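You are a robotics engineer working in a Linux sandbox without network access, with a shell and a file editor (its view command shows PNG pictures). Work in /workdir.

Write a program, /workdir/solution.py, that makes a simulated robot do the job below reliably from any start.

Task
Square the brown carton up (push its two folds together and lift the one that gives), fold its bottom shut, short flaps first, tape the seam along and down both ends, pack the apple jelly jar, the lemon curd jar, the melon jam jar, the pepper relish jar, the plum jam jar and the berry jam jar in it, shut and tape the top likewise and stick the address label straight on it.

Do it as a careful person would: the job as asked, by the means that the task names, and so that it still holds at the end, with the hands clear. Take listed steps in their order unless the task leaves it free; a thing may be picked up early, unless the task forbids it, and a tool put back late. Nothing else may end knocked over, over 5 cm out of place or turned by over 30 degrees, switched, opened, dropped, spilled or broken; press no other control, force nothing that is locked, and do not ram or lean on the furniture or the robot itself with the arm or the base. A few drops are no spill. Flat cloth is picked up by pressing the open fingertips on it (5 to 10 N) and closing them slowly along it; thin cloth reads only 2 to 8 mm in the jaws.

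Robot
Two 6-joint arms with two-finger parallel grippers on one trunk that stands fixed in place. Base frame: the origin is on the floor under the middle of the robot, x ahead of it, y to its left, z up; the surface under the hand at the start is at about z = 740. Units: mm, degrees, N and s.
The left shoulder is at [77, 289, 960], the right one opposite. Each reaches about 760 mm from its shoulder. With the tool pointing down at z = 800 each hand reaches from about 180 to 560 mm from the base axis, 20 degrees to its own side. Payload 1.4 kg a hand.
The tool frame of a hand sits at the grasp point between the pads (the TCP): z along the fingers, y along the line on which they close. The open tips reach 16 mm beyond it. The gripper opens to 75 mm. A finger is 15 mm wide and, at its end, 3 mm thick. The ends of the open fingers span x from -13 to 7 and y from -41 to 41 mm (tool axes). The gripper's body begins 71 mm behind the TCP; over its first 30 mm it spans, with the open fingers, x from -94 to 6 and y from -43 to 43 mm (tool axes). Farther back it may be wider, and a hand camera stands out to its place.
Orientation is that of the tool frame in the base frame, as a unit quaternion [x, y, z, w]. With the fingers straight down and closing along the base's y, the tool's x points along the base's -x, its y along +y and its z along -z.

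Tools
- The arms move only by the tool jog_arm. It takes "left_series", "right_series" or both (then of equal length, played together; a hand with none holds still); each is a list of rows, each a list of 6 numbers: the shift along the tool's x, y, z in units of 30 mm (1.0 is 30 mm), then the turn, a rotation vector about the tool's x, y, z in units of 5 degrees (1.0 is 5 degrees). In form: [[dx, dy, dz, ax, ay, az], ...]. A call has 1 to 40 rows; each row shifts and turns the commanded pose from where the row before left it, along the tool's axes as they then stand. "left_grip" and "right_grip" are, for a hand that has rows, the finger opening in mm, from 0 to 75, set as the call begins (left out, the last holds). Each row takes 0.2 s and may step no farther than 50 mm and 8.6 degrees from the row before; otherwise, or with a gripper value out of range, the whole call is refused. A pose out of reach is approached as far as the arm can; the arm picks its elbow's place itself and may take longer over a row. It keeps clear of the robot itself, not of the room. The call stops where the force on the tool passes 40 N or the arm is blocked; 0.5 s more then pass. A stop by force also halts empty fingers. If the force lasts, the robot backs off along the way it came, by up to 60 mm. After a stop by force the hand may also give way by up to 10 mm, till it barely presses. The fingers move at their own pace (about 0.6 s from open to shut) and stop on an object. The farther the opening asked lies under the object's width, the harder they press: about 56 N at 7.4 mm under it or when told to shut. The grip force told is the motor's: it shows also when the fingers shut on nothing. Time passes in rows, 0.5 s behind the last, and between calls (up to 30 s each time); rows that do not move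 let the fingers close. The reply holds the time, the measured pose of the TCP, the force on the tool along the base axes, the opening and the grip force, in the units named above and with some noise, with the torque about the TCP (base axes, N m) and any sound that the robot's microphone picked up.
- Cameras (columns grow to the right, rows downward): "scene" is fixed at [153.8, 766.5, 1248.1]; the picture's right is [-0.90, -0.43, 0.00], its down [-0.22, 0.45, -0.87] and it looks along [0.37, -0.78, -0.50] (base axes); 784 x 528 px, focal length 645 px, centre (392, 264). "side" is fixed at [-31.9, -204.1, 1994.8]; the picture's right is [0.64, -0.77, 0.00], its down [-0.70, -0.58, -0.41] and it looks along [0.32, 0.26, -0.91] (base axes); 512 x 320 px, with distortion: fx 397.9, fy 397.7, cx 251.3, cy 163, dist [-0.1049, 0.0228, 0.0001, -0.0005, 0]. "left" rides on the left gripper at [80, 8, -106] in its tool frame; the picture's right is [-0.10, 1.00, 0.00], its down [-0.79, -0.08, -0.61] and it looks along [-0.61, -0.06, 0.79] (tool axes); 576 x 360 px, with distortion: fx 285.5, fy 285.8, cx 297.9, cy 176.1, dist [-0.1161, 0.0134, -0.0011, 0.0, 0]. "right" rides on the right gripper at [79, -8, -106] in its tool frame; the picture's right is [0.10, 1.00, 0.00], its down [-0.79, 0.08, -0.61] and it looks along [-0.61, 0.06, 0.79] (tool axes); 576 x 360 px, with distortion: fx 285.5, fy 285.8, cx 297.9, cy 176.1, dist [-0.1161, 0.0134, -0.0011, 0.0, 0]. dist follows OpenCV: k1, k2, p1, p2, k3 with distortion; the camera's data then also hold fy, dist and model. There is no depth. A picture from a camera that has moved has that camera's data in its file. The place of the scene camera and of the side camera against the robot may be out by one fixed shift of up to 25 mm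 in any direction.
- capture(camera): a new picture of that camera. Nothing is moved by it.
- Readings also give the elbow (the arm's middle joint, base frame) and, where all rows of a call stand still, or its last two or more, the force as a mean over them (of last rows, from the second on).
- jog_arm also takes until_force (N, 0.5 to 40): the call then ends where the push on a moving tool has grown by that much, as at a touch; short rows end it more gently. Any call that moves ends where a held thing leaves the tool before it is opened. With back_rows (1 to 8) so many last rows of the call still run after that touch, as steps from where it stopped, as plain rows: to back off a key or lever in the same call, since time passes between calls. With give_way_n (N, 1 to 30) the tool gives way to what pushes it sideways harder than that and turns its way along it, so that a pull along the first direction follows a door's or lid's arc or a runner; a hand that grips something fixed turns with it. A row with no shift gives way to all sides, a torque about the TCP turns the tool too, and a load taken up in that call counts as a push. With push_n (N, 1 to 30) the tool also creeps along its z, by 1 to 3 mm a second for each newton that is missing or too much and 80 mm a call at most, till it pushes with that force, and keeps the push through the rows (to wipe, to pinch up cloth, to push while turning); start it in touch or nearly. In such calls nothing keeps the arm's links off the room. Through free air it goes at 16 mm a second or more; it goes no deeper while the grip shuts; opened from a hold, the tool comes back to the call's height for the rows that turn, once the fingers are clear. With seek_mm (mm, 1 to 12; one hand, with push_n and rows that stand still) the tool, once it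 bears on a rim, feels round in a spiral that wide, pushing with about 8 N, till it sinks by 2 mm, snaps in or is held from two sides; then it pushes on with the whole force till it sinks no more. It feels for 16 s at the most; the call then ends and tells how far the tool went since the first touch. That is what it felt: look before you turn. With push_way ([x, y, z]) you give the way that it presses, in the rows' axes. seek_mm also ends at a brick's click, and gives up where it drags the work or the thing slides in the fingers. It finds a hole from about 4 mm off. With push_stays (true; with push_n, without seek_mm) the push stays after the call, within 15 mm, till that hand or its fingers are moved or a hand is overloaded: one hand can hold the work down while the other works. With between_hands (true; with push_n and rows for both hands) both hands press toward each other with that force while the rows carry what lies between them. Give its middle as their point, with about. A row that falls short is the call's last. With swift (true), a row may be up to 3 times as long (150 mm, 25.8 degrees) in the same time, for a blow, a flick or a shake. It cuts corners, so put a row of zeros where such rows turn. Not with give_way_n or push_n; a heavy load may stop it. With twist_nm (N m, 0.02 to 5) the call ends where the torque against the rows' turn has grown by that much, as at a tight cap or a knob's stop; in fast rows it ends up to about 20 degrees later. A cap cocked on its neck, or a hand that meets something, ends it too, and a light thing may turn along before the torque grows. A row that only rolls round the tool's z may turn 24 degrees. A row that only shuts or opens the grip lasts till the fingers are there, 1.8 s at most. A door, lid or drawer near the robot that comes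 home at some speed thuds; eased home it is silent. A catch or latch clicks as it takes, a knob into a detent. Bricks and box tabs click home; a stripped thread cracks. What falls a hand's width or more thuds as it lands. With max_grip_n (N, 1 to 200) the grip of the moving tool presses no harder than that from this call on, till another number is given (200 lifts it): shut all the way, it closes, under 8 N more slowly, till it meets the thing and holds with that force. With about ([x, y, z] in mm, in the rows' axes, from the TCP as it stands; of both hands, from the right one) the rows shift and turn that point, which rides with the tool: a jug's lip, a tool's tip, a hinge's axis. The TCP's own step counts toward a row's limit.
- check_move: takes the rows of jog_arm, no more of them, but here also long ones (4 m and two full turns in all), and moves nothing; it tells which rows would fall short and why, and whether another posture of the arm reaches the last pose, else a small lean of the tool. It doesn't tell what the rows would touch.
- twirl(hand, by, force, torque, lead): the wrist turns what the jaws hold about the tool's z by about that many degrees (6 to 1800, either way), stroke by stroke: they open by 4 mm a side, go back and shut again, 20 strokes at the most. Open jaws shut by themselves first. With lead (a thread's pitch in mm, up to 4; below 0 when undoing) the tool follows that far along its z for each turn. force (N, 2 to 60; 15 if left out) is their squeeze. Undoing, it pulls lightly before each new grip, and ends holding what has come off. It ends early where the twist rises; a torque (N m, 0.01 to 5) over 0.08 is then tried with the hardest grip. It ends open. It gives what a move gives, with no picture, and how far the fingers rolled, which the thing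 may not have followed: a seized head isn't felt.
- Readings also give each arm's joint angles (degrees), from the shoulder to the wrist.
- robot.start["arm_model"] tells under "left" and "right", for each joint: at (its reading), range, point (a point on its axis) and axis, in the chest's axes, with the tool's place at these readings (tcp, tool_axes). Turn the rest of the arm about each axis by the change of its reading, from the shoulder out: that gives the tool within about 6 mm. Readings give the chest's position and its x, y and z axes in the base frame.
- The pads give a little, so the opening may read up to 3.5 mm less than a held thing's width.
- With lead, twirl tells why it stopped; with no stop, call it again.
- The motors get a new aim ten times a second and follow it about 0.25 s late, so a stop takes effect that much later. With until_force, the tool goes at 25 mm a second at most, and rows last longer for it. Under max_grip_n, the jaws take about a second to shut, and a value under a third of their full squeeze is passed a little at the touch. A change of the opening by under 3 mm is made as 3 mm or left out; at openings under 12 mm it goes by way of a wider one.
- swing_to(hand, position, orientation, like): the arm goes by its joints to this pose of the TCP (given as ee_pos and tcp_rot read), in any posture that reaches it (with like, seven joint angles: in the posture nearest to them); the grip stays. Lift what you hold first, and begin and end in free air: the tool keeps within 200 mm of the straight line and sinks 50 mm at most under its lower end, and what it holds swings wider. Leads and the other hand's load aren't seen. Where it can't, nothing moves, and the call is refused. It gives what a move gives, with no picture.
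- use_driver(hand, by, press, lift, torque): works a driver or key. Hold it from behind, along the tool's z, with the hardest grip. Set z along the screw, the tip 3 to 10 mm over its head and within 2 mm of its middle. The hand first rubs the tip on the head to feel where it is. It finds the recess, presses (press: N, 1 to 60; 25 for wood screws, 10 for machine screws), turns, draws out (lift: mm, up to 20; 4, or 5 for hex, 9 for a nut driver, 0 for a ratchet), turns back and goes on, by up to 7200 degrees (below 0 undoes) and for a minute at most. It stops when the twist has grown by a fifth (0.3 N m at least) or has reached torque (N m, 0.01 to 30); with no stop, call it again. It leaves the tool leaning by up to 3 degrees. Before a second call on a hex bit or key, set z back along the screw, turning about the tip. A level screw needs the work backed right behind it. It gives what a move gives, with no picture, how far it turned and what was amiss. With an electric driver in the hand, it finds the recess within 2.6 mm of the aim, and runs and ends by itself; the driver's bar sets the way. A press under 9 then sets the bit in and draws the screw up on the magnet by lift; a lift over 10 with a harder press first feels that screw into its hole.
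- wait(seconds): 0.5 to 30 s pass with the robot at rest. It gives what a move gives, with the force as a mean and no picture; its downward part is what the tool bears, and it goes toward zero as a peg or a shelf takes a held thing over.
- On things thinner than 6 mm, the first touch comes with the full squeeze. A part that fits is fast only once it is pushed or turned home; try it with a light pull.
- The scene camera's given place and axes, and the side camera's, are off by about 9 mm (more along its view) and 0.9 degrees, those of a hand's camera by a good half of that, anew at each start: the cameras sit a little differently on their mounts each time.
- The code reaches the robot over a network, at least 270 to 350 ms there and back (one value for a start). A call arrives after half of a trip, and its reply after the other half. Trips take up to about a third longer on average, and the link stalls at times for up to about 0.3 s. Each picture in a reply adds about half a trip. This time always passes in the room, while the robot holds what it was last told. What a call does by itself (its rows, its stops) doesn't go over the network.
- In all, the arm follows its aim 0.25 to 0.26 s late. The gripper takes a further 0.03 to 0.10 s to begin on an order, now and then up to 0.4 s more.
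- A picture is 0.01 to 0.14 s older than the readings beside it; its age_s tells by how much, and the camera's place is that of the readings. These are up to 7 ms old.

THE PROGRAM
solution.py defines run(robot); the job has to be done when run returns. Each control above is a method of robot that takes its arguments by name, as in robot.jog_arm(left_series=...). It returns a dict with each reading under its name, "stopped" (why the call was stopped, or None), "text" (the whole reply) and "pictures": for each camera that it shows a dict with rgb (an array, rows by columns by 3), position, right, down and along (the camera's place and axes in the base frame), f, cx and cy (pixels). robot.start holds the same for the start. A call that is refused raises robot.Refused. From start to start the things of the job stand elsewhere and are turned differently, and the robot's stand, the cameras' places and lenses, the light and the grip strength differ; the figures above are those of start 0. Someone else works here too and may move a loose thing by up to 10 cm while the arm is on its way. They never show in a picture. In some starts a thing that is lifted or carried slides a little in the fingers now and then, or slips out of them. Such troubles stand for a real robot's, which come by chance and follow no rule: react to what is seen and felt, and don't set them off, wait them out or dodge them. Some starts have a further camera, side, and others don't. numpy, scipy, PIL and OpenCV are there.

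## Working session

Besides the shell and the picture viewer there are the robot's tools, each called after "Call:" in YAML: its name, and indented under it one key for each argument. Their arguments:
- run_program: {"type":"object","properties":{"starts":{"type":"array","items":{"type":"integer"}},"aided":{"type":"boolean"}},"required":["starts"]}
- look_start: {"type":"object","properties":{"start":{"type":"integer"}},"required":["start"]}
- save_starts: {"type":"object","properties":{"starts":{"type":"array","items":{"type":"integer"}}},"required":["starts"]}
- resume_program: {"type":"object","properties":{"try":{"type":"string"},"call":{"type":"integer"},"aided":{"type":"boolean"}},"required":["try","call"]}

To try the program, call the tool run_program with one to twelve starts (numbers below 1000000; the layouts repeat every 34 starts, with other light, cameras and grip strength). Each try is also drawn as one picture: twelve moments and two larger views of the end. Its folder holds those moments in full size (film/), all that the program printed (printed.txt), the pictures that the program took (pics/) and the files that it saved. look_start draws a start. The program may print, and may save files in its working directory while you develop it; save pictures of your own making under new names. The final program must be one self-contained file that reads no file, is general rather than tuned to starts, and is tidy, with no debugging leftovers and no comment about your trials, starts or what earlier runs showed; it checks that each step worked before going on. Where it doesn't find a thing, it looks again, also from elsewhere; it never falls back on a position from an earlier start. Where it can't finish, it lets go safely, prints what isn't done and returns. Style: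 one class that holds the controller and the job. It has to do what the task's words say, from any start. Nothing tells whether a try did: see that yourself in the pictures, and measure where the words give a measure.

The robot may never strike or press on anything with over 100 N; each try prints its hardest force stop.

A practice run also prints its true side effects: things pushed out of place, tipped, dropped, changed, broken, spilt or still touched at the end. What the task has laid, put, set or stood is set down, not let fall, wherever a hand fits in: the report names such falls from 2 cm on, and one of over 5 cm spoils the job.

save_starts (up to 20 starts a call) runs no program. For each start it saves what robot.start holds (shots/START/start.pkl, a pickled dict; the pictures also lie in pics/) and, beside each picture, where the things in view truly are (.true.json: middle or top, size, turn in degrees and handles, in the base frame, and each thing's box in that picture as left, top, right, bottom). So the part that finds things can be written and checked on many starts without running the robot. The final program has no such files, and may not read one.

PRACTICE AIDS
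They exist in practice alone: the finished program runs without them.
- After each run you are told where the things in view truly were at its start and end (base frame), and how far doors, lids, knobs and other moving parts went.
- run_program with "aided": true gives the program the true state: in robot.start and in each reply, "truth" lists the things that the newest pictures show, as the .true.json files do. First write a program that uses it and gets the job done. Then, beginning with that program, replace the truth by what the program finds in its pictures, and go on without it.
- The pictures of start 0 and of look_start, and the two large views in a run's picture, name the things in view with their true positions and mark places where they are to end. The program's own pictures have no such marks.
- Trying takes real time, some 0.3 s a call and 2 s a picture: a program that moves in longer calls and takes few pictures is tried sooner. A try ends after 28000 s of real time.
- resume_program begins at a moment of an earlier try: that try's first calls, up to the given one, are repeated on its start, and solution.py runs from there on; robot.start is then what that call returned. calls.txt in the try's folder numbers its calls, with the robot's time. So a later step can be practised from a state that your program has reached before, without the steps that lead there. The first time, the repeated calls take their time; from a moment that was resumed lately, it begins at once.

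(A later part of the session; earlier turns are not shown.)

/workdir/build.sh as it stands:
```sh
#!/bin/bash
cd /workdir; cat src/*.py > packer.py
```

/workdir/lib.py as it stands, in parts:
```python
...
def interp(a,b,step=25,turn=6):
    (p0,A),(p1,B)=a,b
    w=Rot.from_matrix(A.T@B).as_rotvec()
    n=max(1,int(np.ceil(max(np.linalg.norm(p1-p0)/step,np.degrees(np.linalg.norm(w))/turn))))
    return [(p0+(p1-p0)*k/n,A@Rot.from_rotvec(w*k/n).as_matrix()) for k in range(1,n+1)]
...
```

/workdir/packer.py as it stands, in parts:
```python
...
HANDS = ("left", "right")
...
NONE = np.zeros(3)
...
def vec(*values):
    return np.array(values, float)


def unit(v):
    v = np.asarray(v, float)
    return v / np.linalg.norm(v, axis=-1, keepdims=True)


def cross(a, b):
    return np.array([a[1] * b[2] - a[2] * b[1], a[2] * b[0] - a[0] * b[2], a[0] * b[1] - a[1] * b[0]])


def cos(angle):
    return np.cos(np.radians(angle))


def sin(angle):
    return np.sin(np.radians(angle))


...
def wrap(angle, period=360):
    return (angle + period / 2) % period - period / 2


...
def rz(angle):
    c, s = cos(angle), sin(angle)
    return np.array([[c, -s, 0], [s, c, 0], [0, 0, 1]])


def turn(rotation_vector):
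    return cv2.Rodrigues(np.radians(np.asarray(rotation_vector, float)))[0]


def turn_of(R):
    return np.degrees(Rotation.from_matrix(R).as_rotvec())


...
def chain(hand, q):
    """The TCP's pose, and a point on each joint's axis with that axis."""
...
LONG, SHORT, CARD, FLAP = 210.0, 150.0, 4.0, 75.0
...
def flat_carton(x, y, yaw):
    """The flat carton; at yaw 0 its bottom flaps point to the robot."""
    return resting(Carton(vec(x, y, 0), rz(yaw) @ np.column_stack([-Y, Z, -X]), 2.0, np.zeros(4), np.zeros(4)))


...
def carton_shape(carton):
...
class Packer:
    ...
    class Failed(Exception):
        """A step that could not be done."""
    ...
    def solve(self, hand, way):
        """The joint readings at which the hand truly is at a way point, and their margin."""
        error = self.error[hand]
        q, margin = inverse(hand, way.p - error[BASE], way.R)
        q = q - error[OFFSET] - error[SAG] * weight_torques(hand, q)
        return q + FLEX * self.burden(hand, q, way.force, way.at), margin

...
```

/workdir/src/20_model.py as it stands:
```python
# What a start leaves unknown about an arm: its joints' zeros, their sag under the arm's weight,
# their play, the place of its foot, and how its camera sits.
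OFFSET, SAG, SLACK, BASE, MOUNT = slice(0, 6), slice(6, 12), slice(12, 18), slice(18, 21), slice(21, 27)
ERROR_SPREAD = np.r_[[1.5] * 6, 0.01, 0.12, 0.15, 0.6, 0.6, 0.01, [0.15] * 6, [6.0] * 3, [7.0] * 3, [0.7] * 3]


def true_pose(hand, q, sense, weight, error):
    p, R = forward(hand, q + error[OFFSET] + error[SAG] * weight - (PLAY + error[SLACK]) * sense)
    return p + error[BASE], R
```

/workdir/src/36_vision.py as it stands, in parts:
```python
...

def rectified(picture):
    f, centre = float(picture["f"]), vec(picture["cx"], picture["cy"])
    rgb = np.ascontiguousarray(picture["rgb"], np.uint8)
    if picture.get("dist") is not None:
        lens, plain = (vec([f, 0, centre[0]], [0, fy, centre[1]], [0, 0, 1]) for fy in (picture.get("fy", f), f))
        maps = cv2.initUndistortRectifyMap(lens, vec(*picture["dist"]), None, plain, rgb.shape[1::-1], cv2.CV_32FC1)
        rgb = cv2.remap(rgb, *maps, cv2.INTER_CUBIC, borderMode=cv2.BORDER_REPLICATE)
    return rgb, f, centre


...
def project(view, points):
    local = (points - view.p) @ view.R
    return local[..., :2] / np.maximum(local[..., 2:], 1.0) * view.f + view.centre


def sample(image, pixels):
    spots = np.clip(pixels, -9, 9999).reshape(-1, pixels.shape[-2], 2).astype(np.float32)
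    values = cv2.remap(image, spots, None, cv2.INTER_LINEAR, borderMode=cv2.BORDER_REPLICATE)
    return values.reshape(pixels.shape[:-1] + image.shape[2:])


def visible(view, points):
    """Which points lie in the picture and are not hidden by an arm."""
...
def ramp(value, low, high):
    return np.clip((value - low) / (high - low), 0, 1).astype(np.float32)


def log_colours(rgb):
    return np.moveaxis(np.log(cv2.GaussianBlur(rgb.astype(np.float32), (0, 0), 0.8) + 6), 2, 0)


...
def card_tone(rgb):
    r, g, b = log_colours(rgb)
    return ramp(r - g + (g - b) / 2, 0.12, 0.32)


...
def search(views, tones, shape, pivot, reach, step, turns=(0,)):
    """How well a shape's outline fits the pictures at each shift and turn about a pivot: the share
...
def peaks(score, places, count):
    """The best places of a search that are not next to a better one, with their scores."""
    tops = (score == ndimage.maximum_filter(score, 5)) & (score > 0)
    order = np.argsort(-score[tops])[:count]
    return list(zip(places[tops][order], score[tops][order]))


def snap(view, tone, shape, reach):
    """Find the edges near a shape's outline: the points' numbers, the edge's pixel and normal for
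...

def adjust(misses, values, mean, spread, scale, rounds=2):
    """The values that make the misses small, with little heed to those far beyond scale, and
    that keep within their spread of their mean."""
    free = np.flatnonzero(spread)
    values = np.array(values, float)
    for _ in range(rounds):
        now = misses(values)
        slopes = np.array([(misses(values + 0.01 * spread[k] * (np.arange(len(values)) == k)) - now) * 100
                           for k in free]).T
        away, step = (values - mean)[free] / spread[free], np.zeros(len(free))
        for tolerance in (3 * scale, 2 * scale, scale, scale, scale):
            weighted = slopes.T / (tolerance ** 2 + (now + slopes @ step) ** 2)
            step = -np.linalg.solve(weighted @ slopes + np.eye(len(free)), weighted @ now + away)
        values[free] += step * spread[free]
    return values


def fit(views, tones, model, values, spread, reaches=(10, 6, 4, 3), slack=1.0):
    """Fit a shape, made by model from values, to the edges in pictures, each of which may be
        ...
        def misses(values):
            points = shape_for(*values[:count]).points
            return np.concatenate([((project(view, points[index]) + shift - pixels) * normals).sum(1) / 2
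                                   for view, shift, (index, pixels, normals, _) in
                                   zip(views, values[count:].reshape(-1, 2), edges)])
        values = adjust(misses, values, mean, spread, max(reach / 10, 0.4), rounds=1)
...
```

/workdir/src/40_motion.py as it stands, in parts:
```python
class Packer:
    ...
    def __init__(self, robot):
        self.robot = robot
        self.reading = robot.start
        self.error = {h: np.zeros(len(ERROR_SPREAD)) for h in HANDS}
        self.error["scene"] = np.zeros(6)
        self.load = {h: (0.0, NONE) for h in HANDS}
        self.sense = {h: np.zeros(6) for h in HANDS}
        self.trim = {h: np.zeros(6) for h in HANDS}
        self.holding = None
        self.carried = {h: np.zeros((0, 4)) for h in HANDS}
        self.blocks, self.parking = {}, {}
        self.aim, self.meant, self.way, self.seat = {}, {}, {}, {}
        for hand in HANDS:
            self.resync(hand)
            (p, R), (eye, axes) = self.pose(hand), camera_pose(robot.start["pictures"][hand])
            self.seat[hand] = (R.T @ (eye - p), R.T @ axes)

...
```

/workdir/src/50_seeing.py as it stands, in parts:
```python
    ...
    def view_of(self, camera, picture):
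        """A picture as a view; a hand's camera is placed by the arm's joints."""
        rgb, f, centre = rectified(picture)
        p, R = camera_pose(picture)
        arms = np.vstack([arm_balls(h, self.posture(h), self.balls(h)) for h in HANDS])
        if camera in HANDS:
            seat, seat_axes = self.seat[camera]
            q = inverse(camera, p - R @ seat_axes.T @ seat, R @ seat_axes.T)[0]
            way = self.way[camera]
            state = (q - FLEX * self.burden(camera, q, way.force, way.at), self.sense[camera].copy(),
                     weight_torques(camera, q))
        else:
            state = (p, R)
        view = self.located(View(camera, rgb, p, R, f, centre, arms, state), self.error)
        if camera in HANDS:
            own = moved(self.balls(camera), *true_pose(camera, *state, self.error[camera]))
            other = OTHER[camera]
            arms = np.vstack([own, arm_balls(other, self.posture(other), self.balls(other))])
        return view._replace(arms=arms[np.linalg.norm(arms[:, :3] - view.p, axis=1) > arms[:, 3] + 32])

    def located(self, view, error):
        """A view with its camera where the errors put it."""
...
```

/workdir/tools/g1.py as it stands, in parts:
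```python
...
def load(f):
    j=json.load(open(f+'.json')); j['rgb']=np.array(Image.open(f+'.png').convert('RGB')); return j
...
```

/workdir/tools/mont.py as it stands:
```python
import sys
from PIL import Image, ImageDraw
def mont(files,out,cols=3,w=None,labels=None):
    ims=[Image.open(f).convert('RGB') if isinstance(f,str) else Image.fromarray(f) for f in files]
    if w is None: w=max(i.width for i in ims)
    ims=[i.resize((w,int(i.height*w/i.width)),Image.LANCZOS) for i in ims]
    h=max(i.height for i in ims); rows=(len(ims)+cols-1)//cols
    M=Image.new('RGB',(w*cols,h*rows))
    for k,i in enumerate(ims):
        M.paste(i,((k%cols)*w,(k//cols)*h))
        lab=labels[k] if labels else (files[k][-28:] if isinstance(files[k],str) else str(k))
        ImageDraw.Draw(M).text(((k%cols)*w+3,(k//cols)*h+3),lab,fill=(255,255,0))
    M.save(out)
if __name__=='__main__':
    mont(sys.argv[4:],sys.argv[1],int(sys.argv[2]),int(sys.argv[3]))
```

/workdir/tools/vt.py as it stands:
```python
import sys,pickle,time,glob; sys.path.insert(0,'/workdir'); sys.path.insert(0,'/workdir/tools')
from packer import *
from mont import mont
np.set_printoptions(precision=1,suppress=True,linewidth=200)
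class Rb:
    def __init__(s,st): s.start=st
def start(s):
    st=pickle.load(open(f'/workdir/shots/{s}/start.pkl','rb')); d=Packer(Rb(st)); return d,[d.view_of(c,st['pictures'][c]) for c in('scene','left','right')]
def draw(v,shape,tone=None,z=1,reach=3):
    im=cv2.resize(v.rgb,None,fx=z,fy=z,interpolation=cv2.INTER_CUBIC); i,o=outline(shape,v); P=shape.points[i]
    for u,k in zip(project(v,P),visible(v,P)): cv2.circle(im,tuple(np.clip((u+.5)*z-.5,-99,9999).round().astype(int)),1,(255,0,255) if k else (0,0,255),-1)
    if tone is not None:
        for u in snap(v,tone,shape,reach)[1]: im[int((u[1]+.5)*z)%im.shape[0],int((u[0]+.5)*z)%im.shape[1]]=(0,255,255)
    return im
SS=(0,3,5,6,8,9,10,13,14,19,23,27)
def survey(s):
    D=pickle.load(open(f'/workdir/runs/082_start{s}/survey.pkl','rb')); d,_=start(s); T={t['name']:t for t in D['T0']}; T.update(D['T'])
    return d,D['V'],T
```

View /workdir/tmp/m.png

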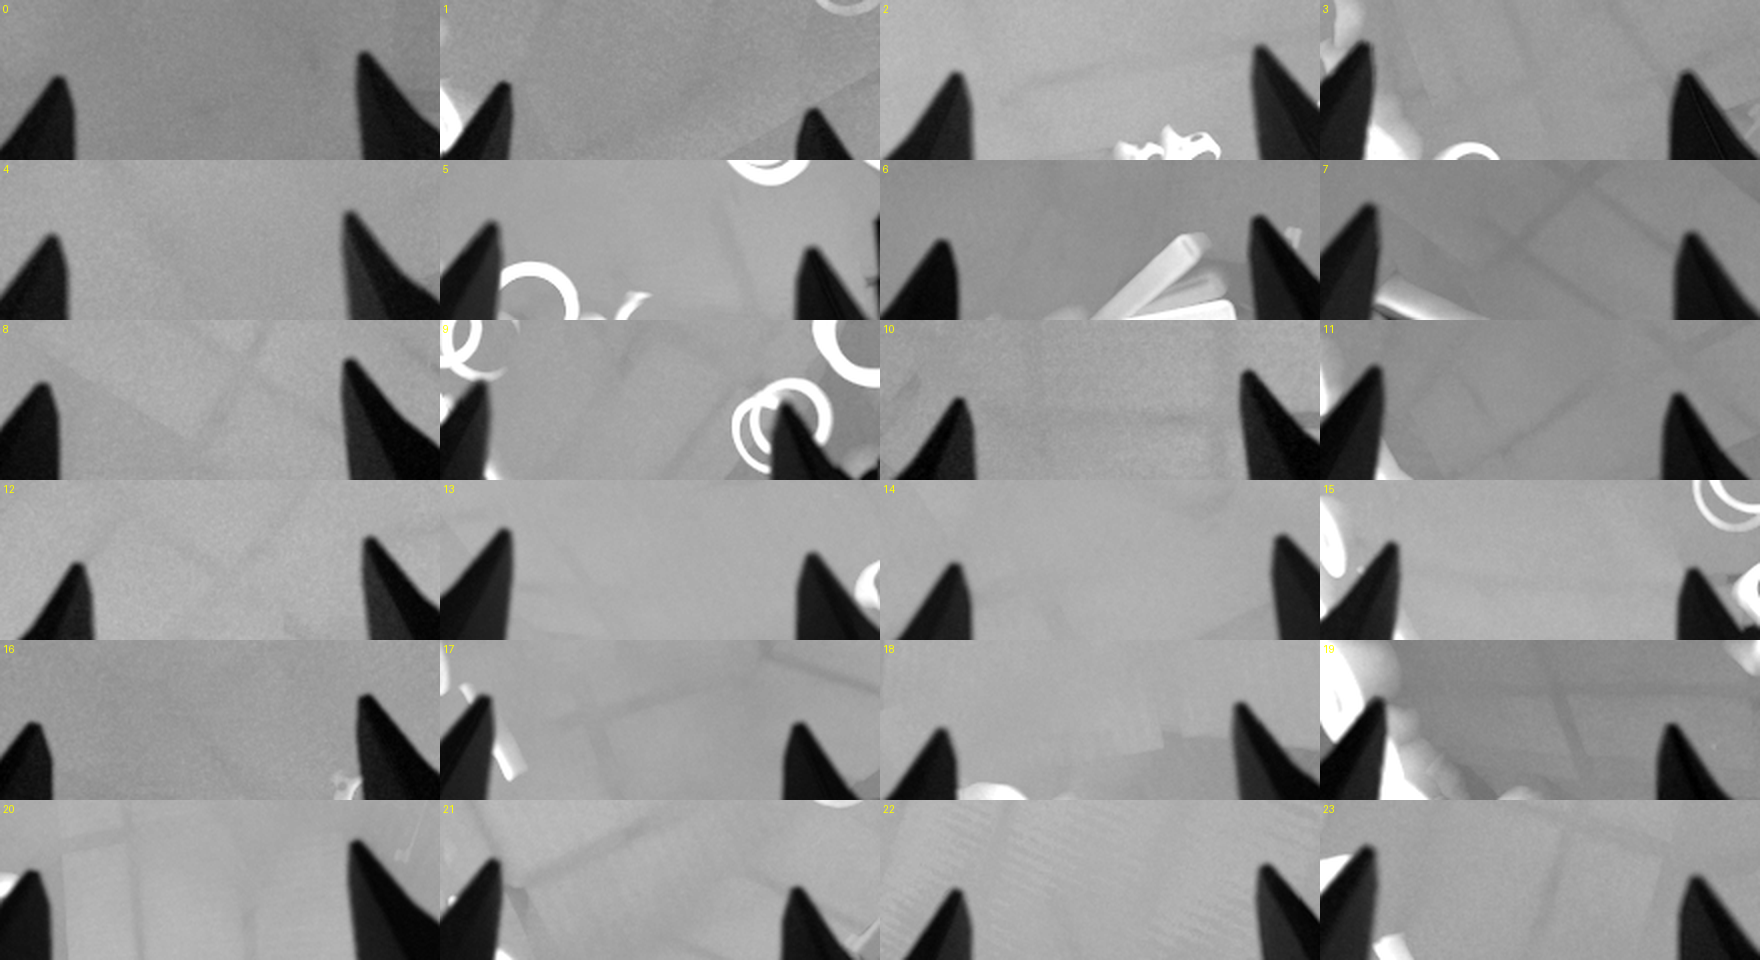

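```bash
cd /workdir; python - <<'E'
p='src/36_vision.py'; s=open(p).read()
s=s.replace('''def rectified(picture):
    f, centre = float(picture["f"]), vec(picture["cx"], picture["cy"])
    rgb = np.ascontiguousarray(picture["rgb"], np.uint8)
''','''def white_balance(rgb):
    """Gains that make a picture's many greyish pixels grey."""
    colours = log_colours(rgb)[:, ::4, ::4].reshape(3, -1).T
    colours = colours[(colours.min(1) > 3.3) & (colours.max(1) < 5.4)]
    chroma, cast = colours - colours.mean(1, keepdims=True), np.zeros(3)
    for width in (0.15, 0.1, 0.08, 0.08):
        cast = np.average(chroma, axis=0, weights=np.exp(-((chroma - cast) ** 2).sum(1) / (2 * width ** 2)))
    return np.exp(-cast)


def rectified(picture, gains):
    f, centre = float(picture["f"]), vec(picture["cx"], picture["cy"])
    rgb = np.clip(picture["rgb"] * gains, 0, 255).round().astype(np.uint8, order="C")
''')
s=s.replace('''def adjust(''','''def misfit(view, points, edges):
    """By how many pixels the points of a shape miss the edges that were found for them."""
    index, pixels, normals, _ = edges
    return ((project(view, points[index]) - pixels) * normals).sum(1)


def fingertip(views, expected):
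    """The pixel of a fingertip, from pictures of one hand that have card behind it."""
    warmth = np.sort([view.rgb[..., 0].astype(float) - view.rgb[..., 2] for view in views], axis=0)[-2]
    left, top = (expected - 30).astype(int)
    patch = warmth[top:top + 60, left:left + 60]
    dark = ramp(patch / np.median(patch[:10]), 0.7, 0.3)
    parts = ndimage.label(dark > 0)[0]
    dark *= parts == parts[-1, dark[-1].argmax()]
    row = np.interp(3, np.maximum.accumulate(dark.sum(1)), range(60))
    return vec(left + np.average(range(60), weights=dark[int(row):int(row) + 3].sum(0)), top + row)


def adjust(''')
s=s.replace('''            return np.concatenate([((project(view, points[index]) + shift - pixels) * normals).sum(1) / 2
                                   for view, shift, (index, pixels, normals, _) in
                                   zip(views, values[count:].reshape(-1, 2), edges)])''','''            return np.concatenate([misfit(view._replace(centre=view.centre + shift), points, found) / 2
                                   for view, shift, found in zip(views, values[count:].reshape(-1, 2), edges)])''')
open(p,'w').write(s)
p='src/50_seeing.py'; s=open(p).read()
s=s.replace("rectified(picture)","rectified(picture, self.gains[camera])")
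open(p,'w').write(s)
p='src/40_motion.py'; s=open(p).read()
s=s.replace('''        self.aim, self.meant''','''        self.gains = {camera: white_balance(robot.start["pictures"][camera]["rgb"]) for camera in self.error}
        self.aim, self.meant''')
open(p,'w').write(s)
p='tools/vt.py'; s=open(p).read()
s=s.replace("return d,D['V'],T","d.seat=D['seat']; return d,[v._replace(rgb=np.clip(v.rgb*d.gains[v.camera],0,255).astype(np.uint8)) for v in D['V']],T")
open(p,'w').write(s)
E
./build.sh; cat > tmp/v4.py <<'E'
import sys; sys.path.insert(0,'/workdir/tools')
from vt import *
A=[]; ims=[]
for s in SS:
    d,V,T=survey(s)
    for h in HANDS:
        W=[v for v in V[4:] if v.camera==h]; cam=W[0]._replace(p=d.seat[h][0],R=d.seat[h][1])
        P=vec([0,-39,16],[0,39,16]); U=np.array([fingertip(W,u) for u in project(cam,P)])
        r=np.c_[(U-cam.centre)/cam.f,[1,1]]@cam.R.T; Q=cam.p+r*((16-cam.p[2])/r[:,2:]); A.append(Q.ravel())
    ims+= [(card_tone(V[k].rgb)*255).astype(np.uint8) for k in (3,5,14)] if s in(3,6,10,23) else []
A=np.array(A); print(A[0::2].mean(0),A[0::2].std(0),A[1::2].mean(0),A[1::2].std(0))
mont(ims,'tmp/m.png',6,320)
E
python tmp/v4.py
```

```text
[  6.7 -38.9  16.    6.7  38.2  16. ] [2.6 3.8 0.  2.5 3.6 0. ] [  5.2 -40.6  16.    6.   38.1  16. ] [3.  2.1 0.  3.8 2.5 0. ]
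```

View /workdir/tmp/m.png

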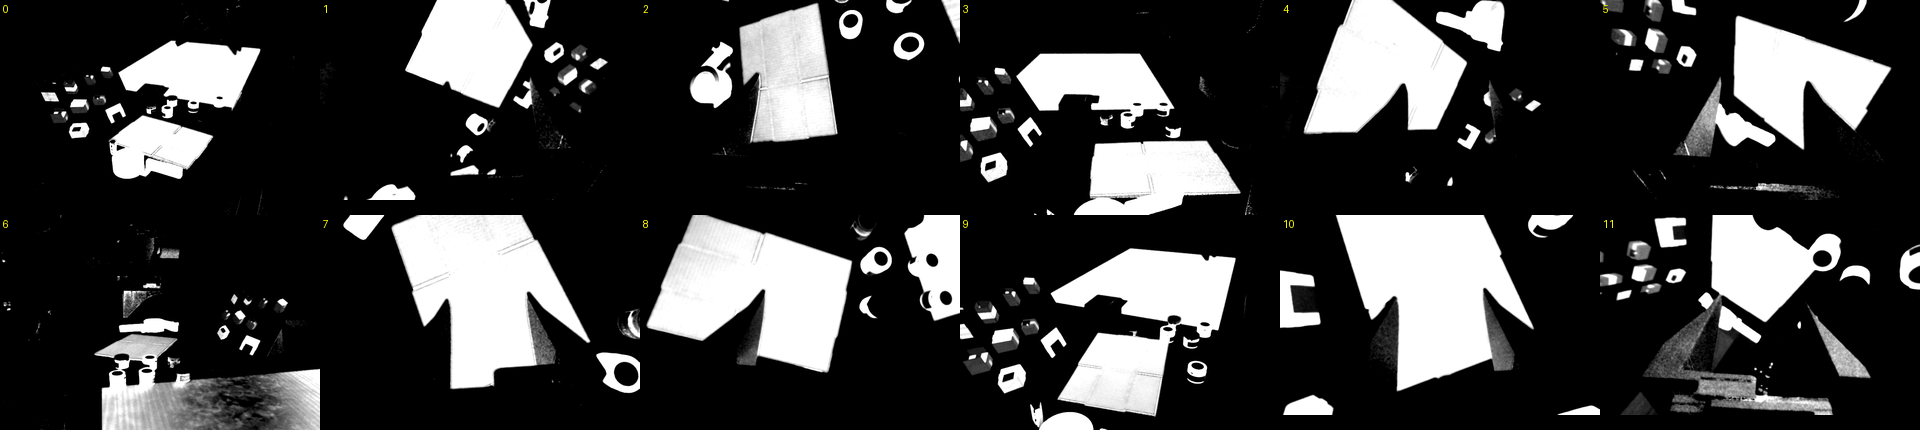

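```bash
cd /workdir; cat >> src/50_seeing.py <<'E'

    # ------------------------------------------------------------ calibrating

    def rough_flat(self, views, near, reach):
        """The flat carton's x, y and yaw, within centimetres and but for half a turn."""
        carton = flat_carton(*near[:2], 0)
        found = peaks(*search(views, [card_tone(v.rgb) for v in views], carton_shape(carton), carton.centre,
                              reach, 20, np.arange(-90, 90, 7.5)), 1)
        if not found or found[0][1] < 0.15:
            raise self.Failed("the flat carton is not to be seen")
        return found[0][0] + (*near[:2], 0)

    def flat_edges(self, view, rough):
        """The flat carton's edges in a picture whose camera may be some degrees out."""
        tone, carton = card_tone(view.rgb), flat_carton(*rough)
        found = peaks(*search([view], [tone], carton_shape(carton), carton.centre, 70, 10, np.arange(-15, 16, 3)), 1)
        start = found[0][0] if found else NONE

        def model(v):
            return carton_shape(carton._replace(centre=carton.centre + (*v[:2], v[3]),
                                                axes=turn((v[4], v[5], 0)) @ rz(v[2]) @ carton.axes))
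        values, share = fit([view], [tone], model, np.r_[start, NONE], (25, 25, 4, 15, 3, 3), (16, 10, 6, 4, 3), 0)
        return snap(view, tone, model(values), 3) if share > 0.5 else None

    def bundle(self, sightings, tips, flat):
        """Fit the errors of arms and cameras, and the flat carton's place, to what was seen of it."""
        names = list(self.error)
        ends = np.cumsum([len(self.error[name]) for name in names])
        points_for = lru_cache(8)(lambda *v: carton_shape(flat_carton(*v)).points)

        def misses(values):
            *parts, flat = np.split(values, ends)
            error = dict(zip(names, parts))
            out = [misfit(self.located(view, error), points_for(*flat), edges) / 3 for view, edges in sightings]
            for hand, (view, pixels) in tips.items():
                p, R = true_pose(hand, *view.state, error[hand])
                out += [(project(self.located(view, error), p + APEXES @ R.T) - pixels).ravel() / 3] * 30
            return np.concatenate(out)
        values = np.concatenate([*self.error.values(), flat])
        spread = np.concatenate([SCENE_SPREAD if name == "scene" else ERROR_SPREAD for name in names] + [(90, 90, 20)])
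        for scale in (3, 0.6, 0.2):
            values = adjust(misses, values, np.r_[np.zeros(ends[-1]), flat], spread, scale, rounds=1)
        *parts, flat = np.split(values, ends)
        self.error = dict(zip(names, parts))
        return flat, np.mean(np.abs(misses(values)) < 0.5)

    def calibrate(self, views, near):
        """Find the errors of arms and cameras from pictures of the flat carton; gives its x, y and yaw."""
        flat = self.rough_flat([view for view in views if view.camera in HANDS][::2], near, 120)
        tips = {}
        for hand in HANDS:
            own = [view for view in views if view.camera == hand]
            expected = project(own[0]._replace(p=self.seat[hand][0], R=self.seat[hand][1]), APEXES)
            tips[hand] = own[0], np.array([fingertip(own, pixel) for pixel in expected])
        sightings = [(view, self.flat_edges(view, flat)) for view in views]
        flat, _ = self.bundle([(view, edges) for view, edges in sightings if edges], tips, flat)
        views = [self.located(view, self.error) for view in views]
        flat = min((flat, flat + (0, 0, 180)), key=lambda turned: slit_brightness(views, flat_carton(*turned)))
        for reach in (8, 3):
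            shape = carton_shape(flat_carton(*flat))
            flat, share = self.bundle([(view, snap(self.located(view, self.error), card_tone(view.rgb), shape, reach))
                                       for view in views], tips, flat)
        return flat, share
E
python - <<'E'
p='/workdir/src/20_model.py'; s=open(p).read()
s=s.replace("[7.0] * 3, [0.7] * 3]\n","[7.0] * 3, [0.7] * 3]\nSCENE_SPREAD = vec(15, 15, 15, 0.8, 0.8, 0.8)\nAPEXES = vec([6.2, -39, 16], [6.2, 39, 16])  # the open fingers' farthest corners in the hand's camera\n")
open(p,'w').write(s)
p='/workdir/src/36_vision.py'; s=open(p).read()
s=s.replace('''def adjust(''','''def slit_brightness(views, carton):
    """How bright the pictures are where the slits in a flat carton's upper layer should be."""
    e, n, axis = carton.axes.T
    slit = np.array([carton.centre + e * (SHORT - LONG) / 2 + n * 6 + axis * t for t in np.r_[-115:-59:5, 60:116:5]])
    return np.concatenate([sample(view.rgb[..., 0], project(view, slit))[visible(view, slit)] for view in views]).mean()


def adjust(''')
open(p,'w').write(s)
E
./build.sh; cat > tmp/v5.py <<'E'
import sys; sys.path.insert(0,'/workdir/tools')
from vt import *
out={}
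for s in [int(a) for a in sys.argv[1:]] or SS:
    d,V,T=survey(s); t0=time.time(); W=V[3:-1]
    near=d.rough_flat(V[:1],(450,130),(220,240))
    flat,share=d.calibrate(W,near); t=T['brown carton'] if 'brown carton' in T else None
    tr=np.r_[np.array(t['centre'][:2])+rz(t['yaw'])[:2,0]*75,t['yaw']+90] if t else flat
    sh=carton_shape(flat_carton(*flat)); r=[]
    for v in W:
        v=d.located(v,d.error); e=snap(v,card_tone(v.rgb),sh,3); m=misfit(v,sh.points,e); r.append(np.median(np.abs(m)))
    dd=flat-tr; dd[2]=wrap(dd[2])
    print(s,flat,dd,round(share,2),'med',np.round(np.array(r)*10).astype(int),round(time.time()-t0))
    for h in HANDS: print('    ',*[d.error[h][k] for k in(OFFSET,SAG,SLACK,BASE,MOUNT)])
    out[s]=(d.error,flat)
pickle.dump(out,open('tmp/cal%s.pkl'%''.join(sys.argv[1:2]),'wb'))
E
python tmp/v5.py
```

```text
0 [378.8 155.3  -0.2] [-1.2  0.3 -0.2] 0.9 med [1 1 2 4 2 2 2 2 3 4 3 4 4 2 3 4 3 5 8] 13
     [-0.5 -0.3  0.3  2.5  0.3 -2.2] [ 0.   0.  -0.2  0.5 -0.8 -0. ] [ 0.1 -0.1 -0.   0.1 -0.1 -0. ] [ 3.6 -2.1 -4.2] [ 1.6  1.6 -2.4  0.1 -0.3 -0.3]
     [-0.2 -1.8  0.5 -0.3  0.4 -2. ] [ 0.   0.1 -0.   0.5  0.3 -0. ] [ 0.1 -0.1 -0.1  0.   0.   0. ] [-4.2  2.2 -6. ] [ 5.6 -3.   3.2 -0.5 -0.  -0.6]
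3 [508.4 225.6  83.1] [13.9 -3.3  0.1] 0.96 med [2 2 8 2 4 5 5 3 2 3 5 4 3 2 2 1 3 4 3] 13
     [-0.3  0.4 -0.5 -2.9 -0.1 -0.1] [ 0.   0.   0.   0.2 -0.2  0. ] [ 0.1 -0.1 -0.2 -0.  -0.  -0.2] [-1.2 -3.6  3.7] [ 1.8 -1.1 -4.   0.2 -0.3  0.4]
     [-0.8 -0.2  1.9 -3.2 -0.6 -4.5] [ 0.   0.  -0.1  0.2  0.   0. ] [-0.  -0.1 -0.1 -0.1 -0.  -0.1] [ 0.6 -0.8  6. ] [-4.3  4.4  2.8  0.5 -0.   0.1]
5 [522.3 192.7  -9.6] [ 0.1  0.7 -0.6] 0.95 med [1 3 5 1 3 7 3 8 5 3 6 4 3 3 4 4 2 2 4] 12
     [-0.6 -1.6  0.3 -0.8 -2.1 -1.4] [0.  0.1 0.1 0.4 0.  0. ] [ 0.1 -0.1 -0.2 -0.   0.1  0.1] [-0.7  1.6  0.3] [ 1.6  4.2 -6.6  0.1  0.4 -0.4]
     [-1.2  1.9 -0.   0.6 -2.   4.2] [ 0.  -0.   0.1 -0.1  0.3  0. ] [ 0.  -0.1 -0.1 -0.1 -0.  -0. ] [-1.7 -3.   8.5] [ 1.7  1.8  5.1  0.2 -0.6  0.5]
6 [436.7  89.  -92.4] [-4.3 -7.3 -1.4] 0.93 med [2 4 4 3 3 5 5 9 2 3 4 3 4 3 3 5 2 2 2] 13
     [ 1.4 -0.2  0.4 -0.5  1.5  1.9] [ 0.   0.  -0.2  0.8 -0.   0. ] [ 0.1 -0.2 -0.2 -0.1 -0.  -0. ] [-6.6 -0.   0.2] [-0.8 -1.   2.   0.1  0.  -0.4]
     [-1.4 -1.1 -0.5  5.8  0.3  2.2] [0.  0.1 0.1 0.2 0.3 0. ] [-0.1 -0.3 -0.4 -0.1 -0.2  0.1] [ 8.2 -0.3 -7.1] [-3.5  2.2  2.7  0.1 -0.1  0. ]
8 [546.  206.8   9.8] [6.3 5.9 0.8] 0.9 med [1 4 4 3 4 4 5 2 5 5 2 4 3 2 3 7 6 5 8] 13
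     [-0.8 -0.7  2.7 -3.2 -1.6  1. ] [ 0.  -0.  -0.2  0.4 -0.4  0. ] [-0.1 -0.2 -0.2 -0.2 -0.2  0.1] [-1.7  6.3  6. ] [-5.   4.8 -5.5  0.3  0.7 -0.3]
     [ 0.6  0.2 -0.1 -2.   1.  -1.9] [ 0.  -0.   0.1  1.2  1.8 -0. ] [-0.1 -0.1 -0.1 -0.2 -0.2 -0. ] [-3.  -9.3 13.7] [-7.6 -5.8 15.2 -1.3  0.8 -2.5]
9 [486.8 201.6   1.8] [10.2 -4.5 -0.2] 0.92 med [ 1  4 10  3  4  2  3  3  2  3  3  3  3  4  4  4  5  4  4] 13
     [-0.  -1.1  0.1 -2.7  0.3  1.7] [ 0.   0.1  0.   0.5 -0.  -0. ] [ 0.1 -0.1 -0.2 -0.1 -0.  -0.1] [-1.  -2.5  1. ] [  6.2   0.5 -10.2   0.   -0.3   0.8]
     [-1.  -1.3 -0.4 -1.1  0.1 -2. ] [0.  0.1 0.1 0.1 0.4 0. ] [ 0.  -0.2 -0.2 -0.1  0.  -0. ] [-0.4  2.3 -5. ] [ 2.8  2.3 -4.2  0.2 -0.8 -0.2]
10 [405.  107.5 -30.9] [-5.5 -0.5 -0.9] 0.92 med [ 1  3 16  3  3  1  3  5  3  2  4  5  4  2  3  4  7  3  2] 12
     [-0.2 -1.1  2.3  1.1  0.9  0.6] [ 0.   0.1 -0.4  0.5 -0.7  0. ] [-0.  -0.  -0.2  0.  -0.3  0.1] [-2.6 -2.  -2.8] [ 7.3 -4.7 -7.  -0.9 -0.7 -0.4]
     [-1.4 -0.9  3.3  1.8 -1.  -2.1] [ 0.   0.1 -0.4  0.9  0.6 -0. ] [-0.1 -0.1 -0.1 -0.1 -0.1  0. ] [2.8 4.7 0.9] [-1.3 -1.3 -3.1 -0.4  0.6  0.2]
13 [458.2 176.7 -35.9] [-2.7 -1.7  0.1] 0.93 med [2 4 4 3 6 5 5 3 6 2 3 6 3 4 8 2 3 3 3] 12
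     [-1.4 -0.1  0.3  3.2 -1.1 -0.6] [ 0.   0.  -0.1  0.2 -1.5  0. ] [ 0.1 -0.1 -0.3 -0.  -0.1 -0.2] [ 5.5 -3.8 -5.2] [-2.2 -6.2  5.8 -0.3 -0.2 -0. ]
     [ 0.8 -3.1  1.6 -3.2  2.4  1.6] [0.  0.1 0.2 0.7 1.6 0. ] [ 0.1 -0.2 -0.2 -0.2  0.1  0.2] [-6.6  0.8  1.7] [ 4.3 -0.3 -3.4  0.5  0.1  0.3]
14 [447.4 171.9  23.6] [0. 0. 0.] 0.95 med [1 5 4 8 2 3 4 3 3 7 5 3 4 4 2 5 4 5 2] 12
     [-0.9 -0.5  0.7 -2.1 -1.1  0.5] [ 0.   0.  -0.1  0.6  0.4  0. ] [-0.1 -0.2 -0.2 -0.1 -0.3  0. ] [ 0.4 -2.1  1.7] [-5.1  3.5  7.4  0.   0.3 -0.1]
     [-0.3 -1.2  0.9 -2.4  1.5 -0.7] [ 0.   0.1 -0.   0.3  0.7  0. ] [-0.  -0.3 -0.3 -0.1 -0.   0. ] [-4.9  4.5  0.1] [ 1.5  4.5  2.1  0.2 -0.4 -0.1]
19 [540.5 221.8 104.2] [-2.6  8.   1.2] 0.94 med [3 2 4 2 3 3 3 6 4 6 4 5 4 3 5 3 1 3 3] 12
     [-0.6 -0.   1.   0.5  0.2 -2.6] [ 0.   0.  -0.1  0.8  0.3  0. ] [ 0.  -0.2 -0.2 -0.2 -0.1 -0.1] [1.8 0.5 4.6] [ 4.   0.9 -4.8 -0.2  0.4  0.1]
     [ 0.5  0.9 -0.  -0.  -0.1 -0.5] [ 0.  -0.  -0.2  0.1 -0.  -0. ] [ 0.1 -0.1 -0.2 -0.1  0.   0.1] [-2.5 -0.5 -2.1] [ 7.   2.6 -7.2  0.1 -0.2 -0.1]
23 [486.  134.2   9.2] [4.3 1.3 0.2] 0.94 med [2 3 4 4 4 6 9 1 5 5 4 3 3 4 3 2 4 2 4] 12
     [-0.4 -1.6  0.6 -1.7 -0.6  2.4] [ 0.   0.1 -0.   0.2 -0.9 -0. ] [-0.  -0.4 -0.4 -0.2 -0.1 -0. ] [-4.2  2.2 -3.3] [-6.4  4.3  3.2 -0.2  0.1  0.2]
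     [-1.1 -0.6  0.2  0.1 -2.4  1. ] [ 0.   0.  -0.1  0.4 -0.9 -0. ] [ 0.  -0.2 -0.2 -0.2  0.1  0.1] [-0.4 -2.8 -5.5] [ 5.3  1.9 -1.7 -0.  -0.5 -0.2]
27 [449.4 179.1 177.7] [-3.2  0.1 -0.3] 0.95 med [1 3 9 1 3 3 2 3 2 3 3 3 4 4 3 3 2 2 4] 12
     [ 0.8  0.1 -0.4  3.9  2.3 -1.6] [ 0.  -0.  -0.1  0.4 -0.5  0. ] [ 0.1 -0.1 -0.1  0.1 -0.  -0.1] [ 7.4 -2.  -3.2] [ 3.3 -4.8  0.8 -0.3 -0.  -0.4]
     [-0.3 -1.5  0.2 -0.5  0.6 -0.9] [0.  0.1 0.1 0.6 1.  0. ] [ 0.1 -0.1 -0.1 -0.1  0.  -0. ] [-5.5  3.8 -0.6] [-5.2  1.1  5.  -0.   0.3 -0.1]
```

```bash
cd /workdir; cat > tmp/v6.py <<'E'
import sys; sys.path.insert(0,'/workdir/tools')
from vt import *
C=pickle.load(open('tmp/cal.pkl','rb')); DATA=[]
for s in SS:
    d,V,T=survey(s); d.error,flat=C[s]; sh=carton_shape(flat_carton(*flat))
    for h in HANDS:
        E=[]
        for v in V[4:-1]:
            if v.camera!=h: continue
            w=d.located(v,d.error); e=snap(w,card_tone(v.rgb),sh,4); r=misfit(w,sh.points,e)
            # jacobian wrt camera twist (world shift, world turn about camera)
            J=np.array([(misfit(w._replace(p=w.p+x[:3],R=turn(x[3:])@w.R),sh.points,e)-r)/.01 for x in np.eye(6)*.01]).T
            x=np.zeros(6)
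            for tol in (2,1,.5,.4,.4):
                wt=1/(1+((r+J@x)/tol)**2); H=(J.T*wt)@J/1.0+np.diag([1e-4]*3+[1e-2]*3); x=-np.linalg.solve(H,(J.T*wt)@r)
            E.append(dict(state=v.state,p=w.p+x[:3],R=turn(x[3:])@w.R,H=H,n=wt.sum(),own=np.median(np.abs(r+J@x))))
        DATA.append(dict(s=s,h=h,E=E,seat=d.seat[h],err=d.error[h]))
pickle.dump(DATA,open('tmp/views.pkl','wb')); print(np.median([e['own'] for D in DATA for e in D['E']]))
E
python tmp/v6.py; cat > tmp/v7.py <<'E'
import sys; sys.path.insert(0,'/workdir/tools')
from vt import *
np.set_printoptions(precision=2)
DATA=pickle.load(open('tmp/views.pkl','rb'))
def build(D,feats):
    h=D['h']; seat,sa=D['seat']; o=[]
    for e in D['E']:
        q,se,w=e['state']; p,R,pts,ax=chain(h,q+D['err'][OFFSET]); cp=p+R@(seat+D['err'][MOUNT][:3]); cR=R@sa
        Jq=np.r_[np.radians(np.cross(ax,cp-pts)).T,ax.T]; y=np.r_[e['p']-cp,turn_of(e['R']@cR.T)]+Jq@D['err'][OFFSET]
        cols=[np.r_[np.eye(3),np.zeros((3,3))],np.r_[np.zeros((3,3)),R],np.r_[R,np.zeros((3,3))],Jq]; sp=[[8]*3,[.7]*3,[1.]*3,[1.2,1.5,1.5,2.5,1.7,2]]
        for f,sg in feats:
            if f=='tilt': cols.append(np.r_[np.radians(np.cross(np.eye(3),cp-pts[0])).T,np.eye(3)])
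            elif f=='len': cols.append(np.r_[np.array([unit(pts[2]-pts[1]),unit(pts[3]-pts[2]),unit(pts[4]-pts[3])]).T,np.zeros((3,3))])
            else: cols.append(Jq*f(q,se,w))
            sp.append(sg)
        L=np.linalg.cholesky(e['H']/e['n']).T; o.append((L@np.hstack(cols),L@y))
    return o,np.concatenate(sp)
def ev(name,feats,noise=.12,show=False):
    res=[];X_=[]
    for D in DATA:
        o,sp=build(D,feats)
        def sol(o): A=np.vstack([a for a,b in o])*sp/noise; y=np.concatenate([b for a,b in o])/noise; return np.linalg.solve(A.T@A+np.eye(len(sp)),A.T@y)*sp
        for k in range(len(o)): res.append(np.linalg.norm(o[k][0]@sol(o[:k]+o[k+1:])-o[k][1]))
        X_.append(sol(o))
    print(name,np.percentile(res,[50,75,90]))
    if show: X_=np.array(X_)[:,9:]; print(X_.mean(0).reshape(-1,3).ravel()); print(X_.std(0))
sag=(lambda q,s,w:w,[.01,.12,.15,.6,.6,.01]); sl=(lambda q,s,w:s,[.15]*6)
if __name__=='__main__':
  print(np.array([e['state'][2] for D in DATA for e in D['E']]).std(0),np.array([e['state'][2] for D in DATA for e in D['E']]).mean(0))
  ev('none',[]); ev('sag',[sag]); ev('slack',[sl]); ev('both',[sag,sl],show=True)
  for t in (.02,.1,.3): ev(f'sign{t}',[sag,sl,(lambda q,s,w:np.tanh(w/t),[.3]*6)],show=t==.1)
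  ev('gear',[sag,sl,(lambda q,s,w:(q-[30,20,90,50,90,0])/57,[.5]*6)],show=True)
  ev('tilt',[sag,sl,('tilt',[.5]*3)]); ev('len',[sag,sl,('len',[2]*3)])
  ev('sin2',[sag,sl,(lambda q,s,w:sin(2*q),[.2]*6),(lambda q,s,w:cos(2*q),[.2]*6)])
E
python tmp/v7.py
```

```text
0.14499061441029287
[0.   3.72 0.44 0.4  0.22 0.02] [0.   7.26 5.28 0.4  0.01 0.  ]
none [1.22 1.64 2.34]
sag [1.32 1.78 2.46]
slack [1.19 1.78 2.34]
both [1.18 1.67 2.21]
[-0.39 -0.63  0.8  -0.25 -0.01  0.01  0.    0.04 -0.09  0.39  0.    0.   -0.14 -0.04  0.   -0.02 -0.03 -0.07]
[0.7  0.93 1.11 2.42 1.28 1.93 0.   0.04 0.18 0.32 0.75 0.   0.07 0.08 0.1  0.09 0.1  0.09]
sign0.02 [1.2  1.6  2.25]
sign0.1 [1.1  1.55 2.17]
[-0.41 -0.46  0.47 -0.29  0.01 -0.11  0.    0.03 -0.05  0.24 -0.64  0.   -0.14 -0.05  0.02  0.01 -0.02 -0.05  0.    0.06  0.02  0.08  0.18  0.12]
[0.69 0.94 0.98 2.16 1.27 1.91 0.   0.05 0.13 0.35 0.55 0.   0.06 0.09 0.1  0.11 0.08 0.08 0.   0.13 0.04 0.21 0.19 0.21]
sign0.3 [1.13 1.54 2.08]
gear [1.24 1.89 2.47]
[-0.4  -0.47  0.29 -0.1  -0.   -0.    0.    0.03 -0.03  0.23  0.16  0.   -0.14 -0.05 -0.02 -0.03 -0.03 -0.04  0.09  0.29  0.32  0.17  0.15 -0.04]
[0.68 0.75 0.96 2.2  1.28 1.88 0.   0.05 0.12 0.38 0.46 0.   0.07 0.1  0.1  0.09 0.09 0.09 0.21 0.38 0.36 0.55 0.29 0.06]
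tilt [1.06 1.52 2.01]
len [1.13 1.66 2.31]
sin2 [1.42 1.94 2.81]
```

```bash
cd /workdir; cat > tmp/v8.py <<'E'
import sys; sys.path.insert(0,'/workdir/tmp')
from v7 import *
import v7
# population-level (shared) coefficients plus per-start ones
def shared(name,feats,common,noise=.35):
    B=[build(D,feats+common) for D in DATA]; nc=sum(len(sg) for f,sg in common); H=np.zeros((nc,nc)); g=np.zeros(nc)
    for o,sp in B:
        A=np.vstack([a for a,b in o]); y=np.concatenate([b for a,b in o]); P,Cc=A[:,:-nc]*sp[:-nc],A[:,-nc:]
        W=np.linalg.inv(P@P.T+noise**2*np.eye(len(y))); H+=Cc.T@W@Cc; g+=Cc.T@W@y
    c=np.linalg.solve(H+np.diag(1/B[0][1][-nc:]**2),g); res=[]; ll=0
    for o,sp in B:
        o=[(a[:,:-nc],b-a[:,-nc:]@c) for a,b in o]; sp=sp[:-nc]
        def sol(o): A=np.vstack([a for a,b in o])*sp/noise; y=np.concatenate([b for a,b in o])/noise; return np.linalg.solve(A.T@A+np.eye(len(sp)),A.T@y)*sp
        for k in range(len(o)): res.append(np.linalg.norm(o[k][0]@sol(o[:k]+o[k+1:])-o[k][1]))
    print(name,np.percentile(res,[50,75,90]),c)
sg=lambda t,s:(lambda q,se,w:np.tanh(w/t),[s]*6); tilt=('tilt',[.4,.4,.01])
sagS=(sag[0],[.01,.05,.1,.25,.25,.01])
for nz in (.15,.25,.4): shared(f'a{nz}',[],[sag,sl],nz)
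shared('b',[],[sag,sl,sg(.05,.3)],.25); shared('b',[],[sag,sl,sg(.2,.3)],.25)
shared('tilt',[tilt],[sag,sl,sg(.05,.3)],.25)
shared('tilt sag',[tilt,sagS],[sag,sl,sg(.05,.3)],.25)
shared('tilt sag sl',[tilt,sagS,(sl[0],[.06]*6)],[sag,sl,sg(.05,.3)],.25)
shared('tilt sag sl sg',[tilt,sagS,(sl[0],[.06]*6),sg(.05,.12)],[sag,sl,sg(.05,.3)],.25)
shared('tilt sag sl nosg',[tilt,sagS,(sl[0],[.06]*6)],[sag,sl],.25)
shared('len',[tilt,sagS,('len',[1.5]*3)],[sag,sl,sg(.05,.3),('len',[3]*3)],.25)
E
python tmp/v8.py
```

```text
a0.15 [0.91 1.19 1.53] [ 0.    0.05 -0.07  0.43 -0.09  0.   -0.15 -0.06 -0.02 -0.02 -0.06 -0.06]
a0.25 [0.9  1.2  1.52] [ 0.    0.04 -0.07  0.45 -0.03  0.   -0.15 -0.06 -0.02 -0.02 -0.06 -0.06]
a0.4 [0.89 1.2  1.54] [ 0.    0.04 -0.06  0.45 -0.01  0.   -0.15 -0.06 -0.02 -0.03 -0.06 -0.06]
b [0.8  1.08 1.34] [ 0.    0.02 -0.05  0.18 -0.69  0.   -0.15 -0.05 -0.01 -0.01 -0.06 -0.07  0.    0.14  0.23  0.13  0.14  0.04]
b [0.8  1.11 1.32] [ 0.    0.02 -0.05  0.16 -1.55  0.   -0.16 -0.06 -0.01 -0.01 -0.06 -0.07  0.    0.13  0.23  0.16  0.46  0.07]
tilt [0.71 0.95 1.2 ] [ 0.    0.03 -0.03  0.27 -0.05  0.   -0.15 -0.06 -0.01 -0.02 -0.06 -0.07  0.    0.15  0.2   0.12  0.14  0.08]
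tilt sag [0.75 1.01 1.21] [ 0.    0.03 -0.02  0.27 -0.06  0.   -0.15 -0.06 -0.02 -0.01 -0.05 -0.06  0.    0.17  0.18  0.12  0.14  0.1 ]
tilt sag sl [0.77 1.04 1.34] [ 0.    0.03 -0.02  0.27 -0.02  0.   -0.14 -0.06 -0.   -0.01 -0.04 -0.06  0.    0.18  0.17  0.13  0.14  0.11]
tilt sag sl sg [0.77 1.08 1.36] [ 0.    0.03 -0.03  0.26 -0.03  0.   -0.14 -0.05 -0.   -0.   -0.04 -0.05  0.    0.17  0.2   0.15  0.14  0.13]
tilt sag sl nosg [0.92 1.28 1.67] [ 0.    0.04 -0.05  0.52  0.69  0.   -0.14 -0.05 -0.02 -0.03 -0.04 -0.07]
len [0.76 1.   1.2 ] [ 0.    0.03 -0.    0.03 -0.18  0.   -0.14 -0.07 -0.02 -0.02 -0.05 -0.06  0.    0.15  0.13  0.11  0.14  0.1   1.24  0.87 -1.28]
```

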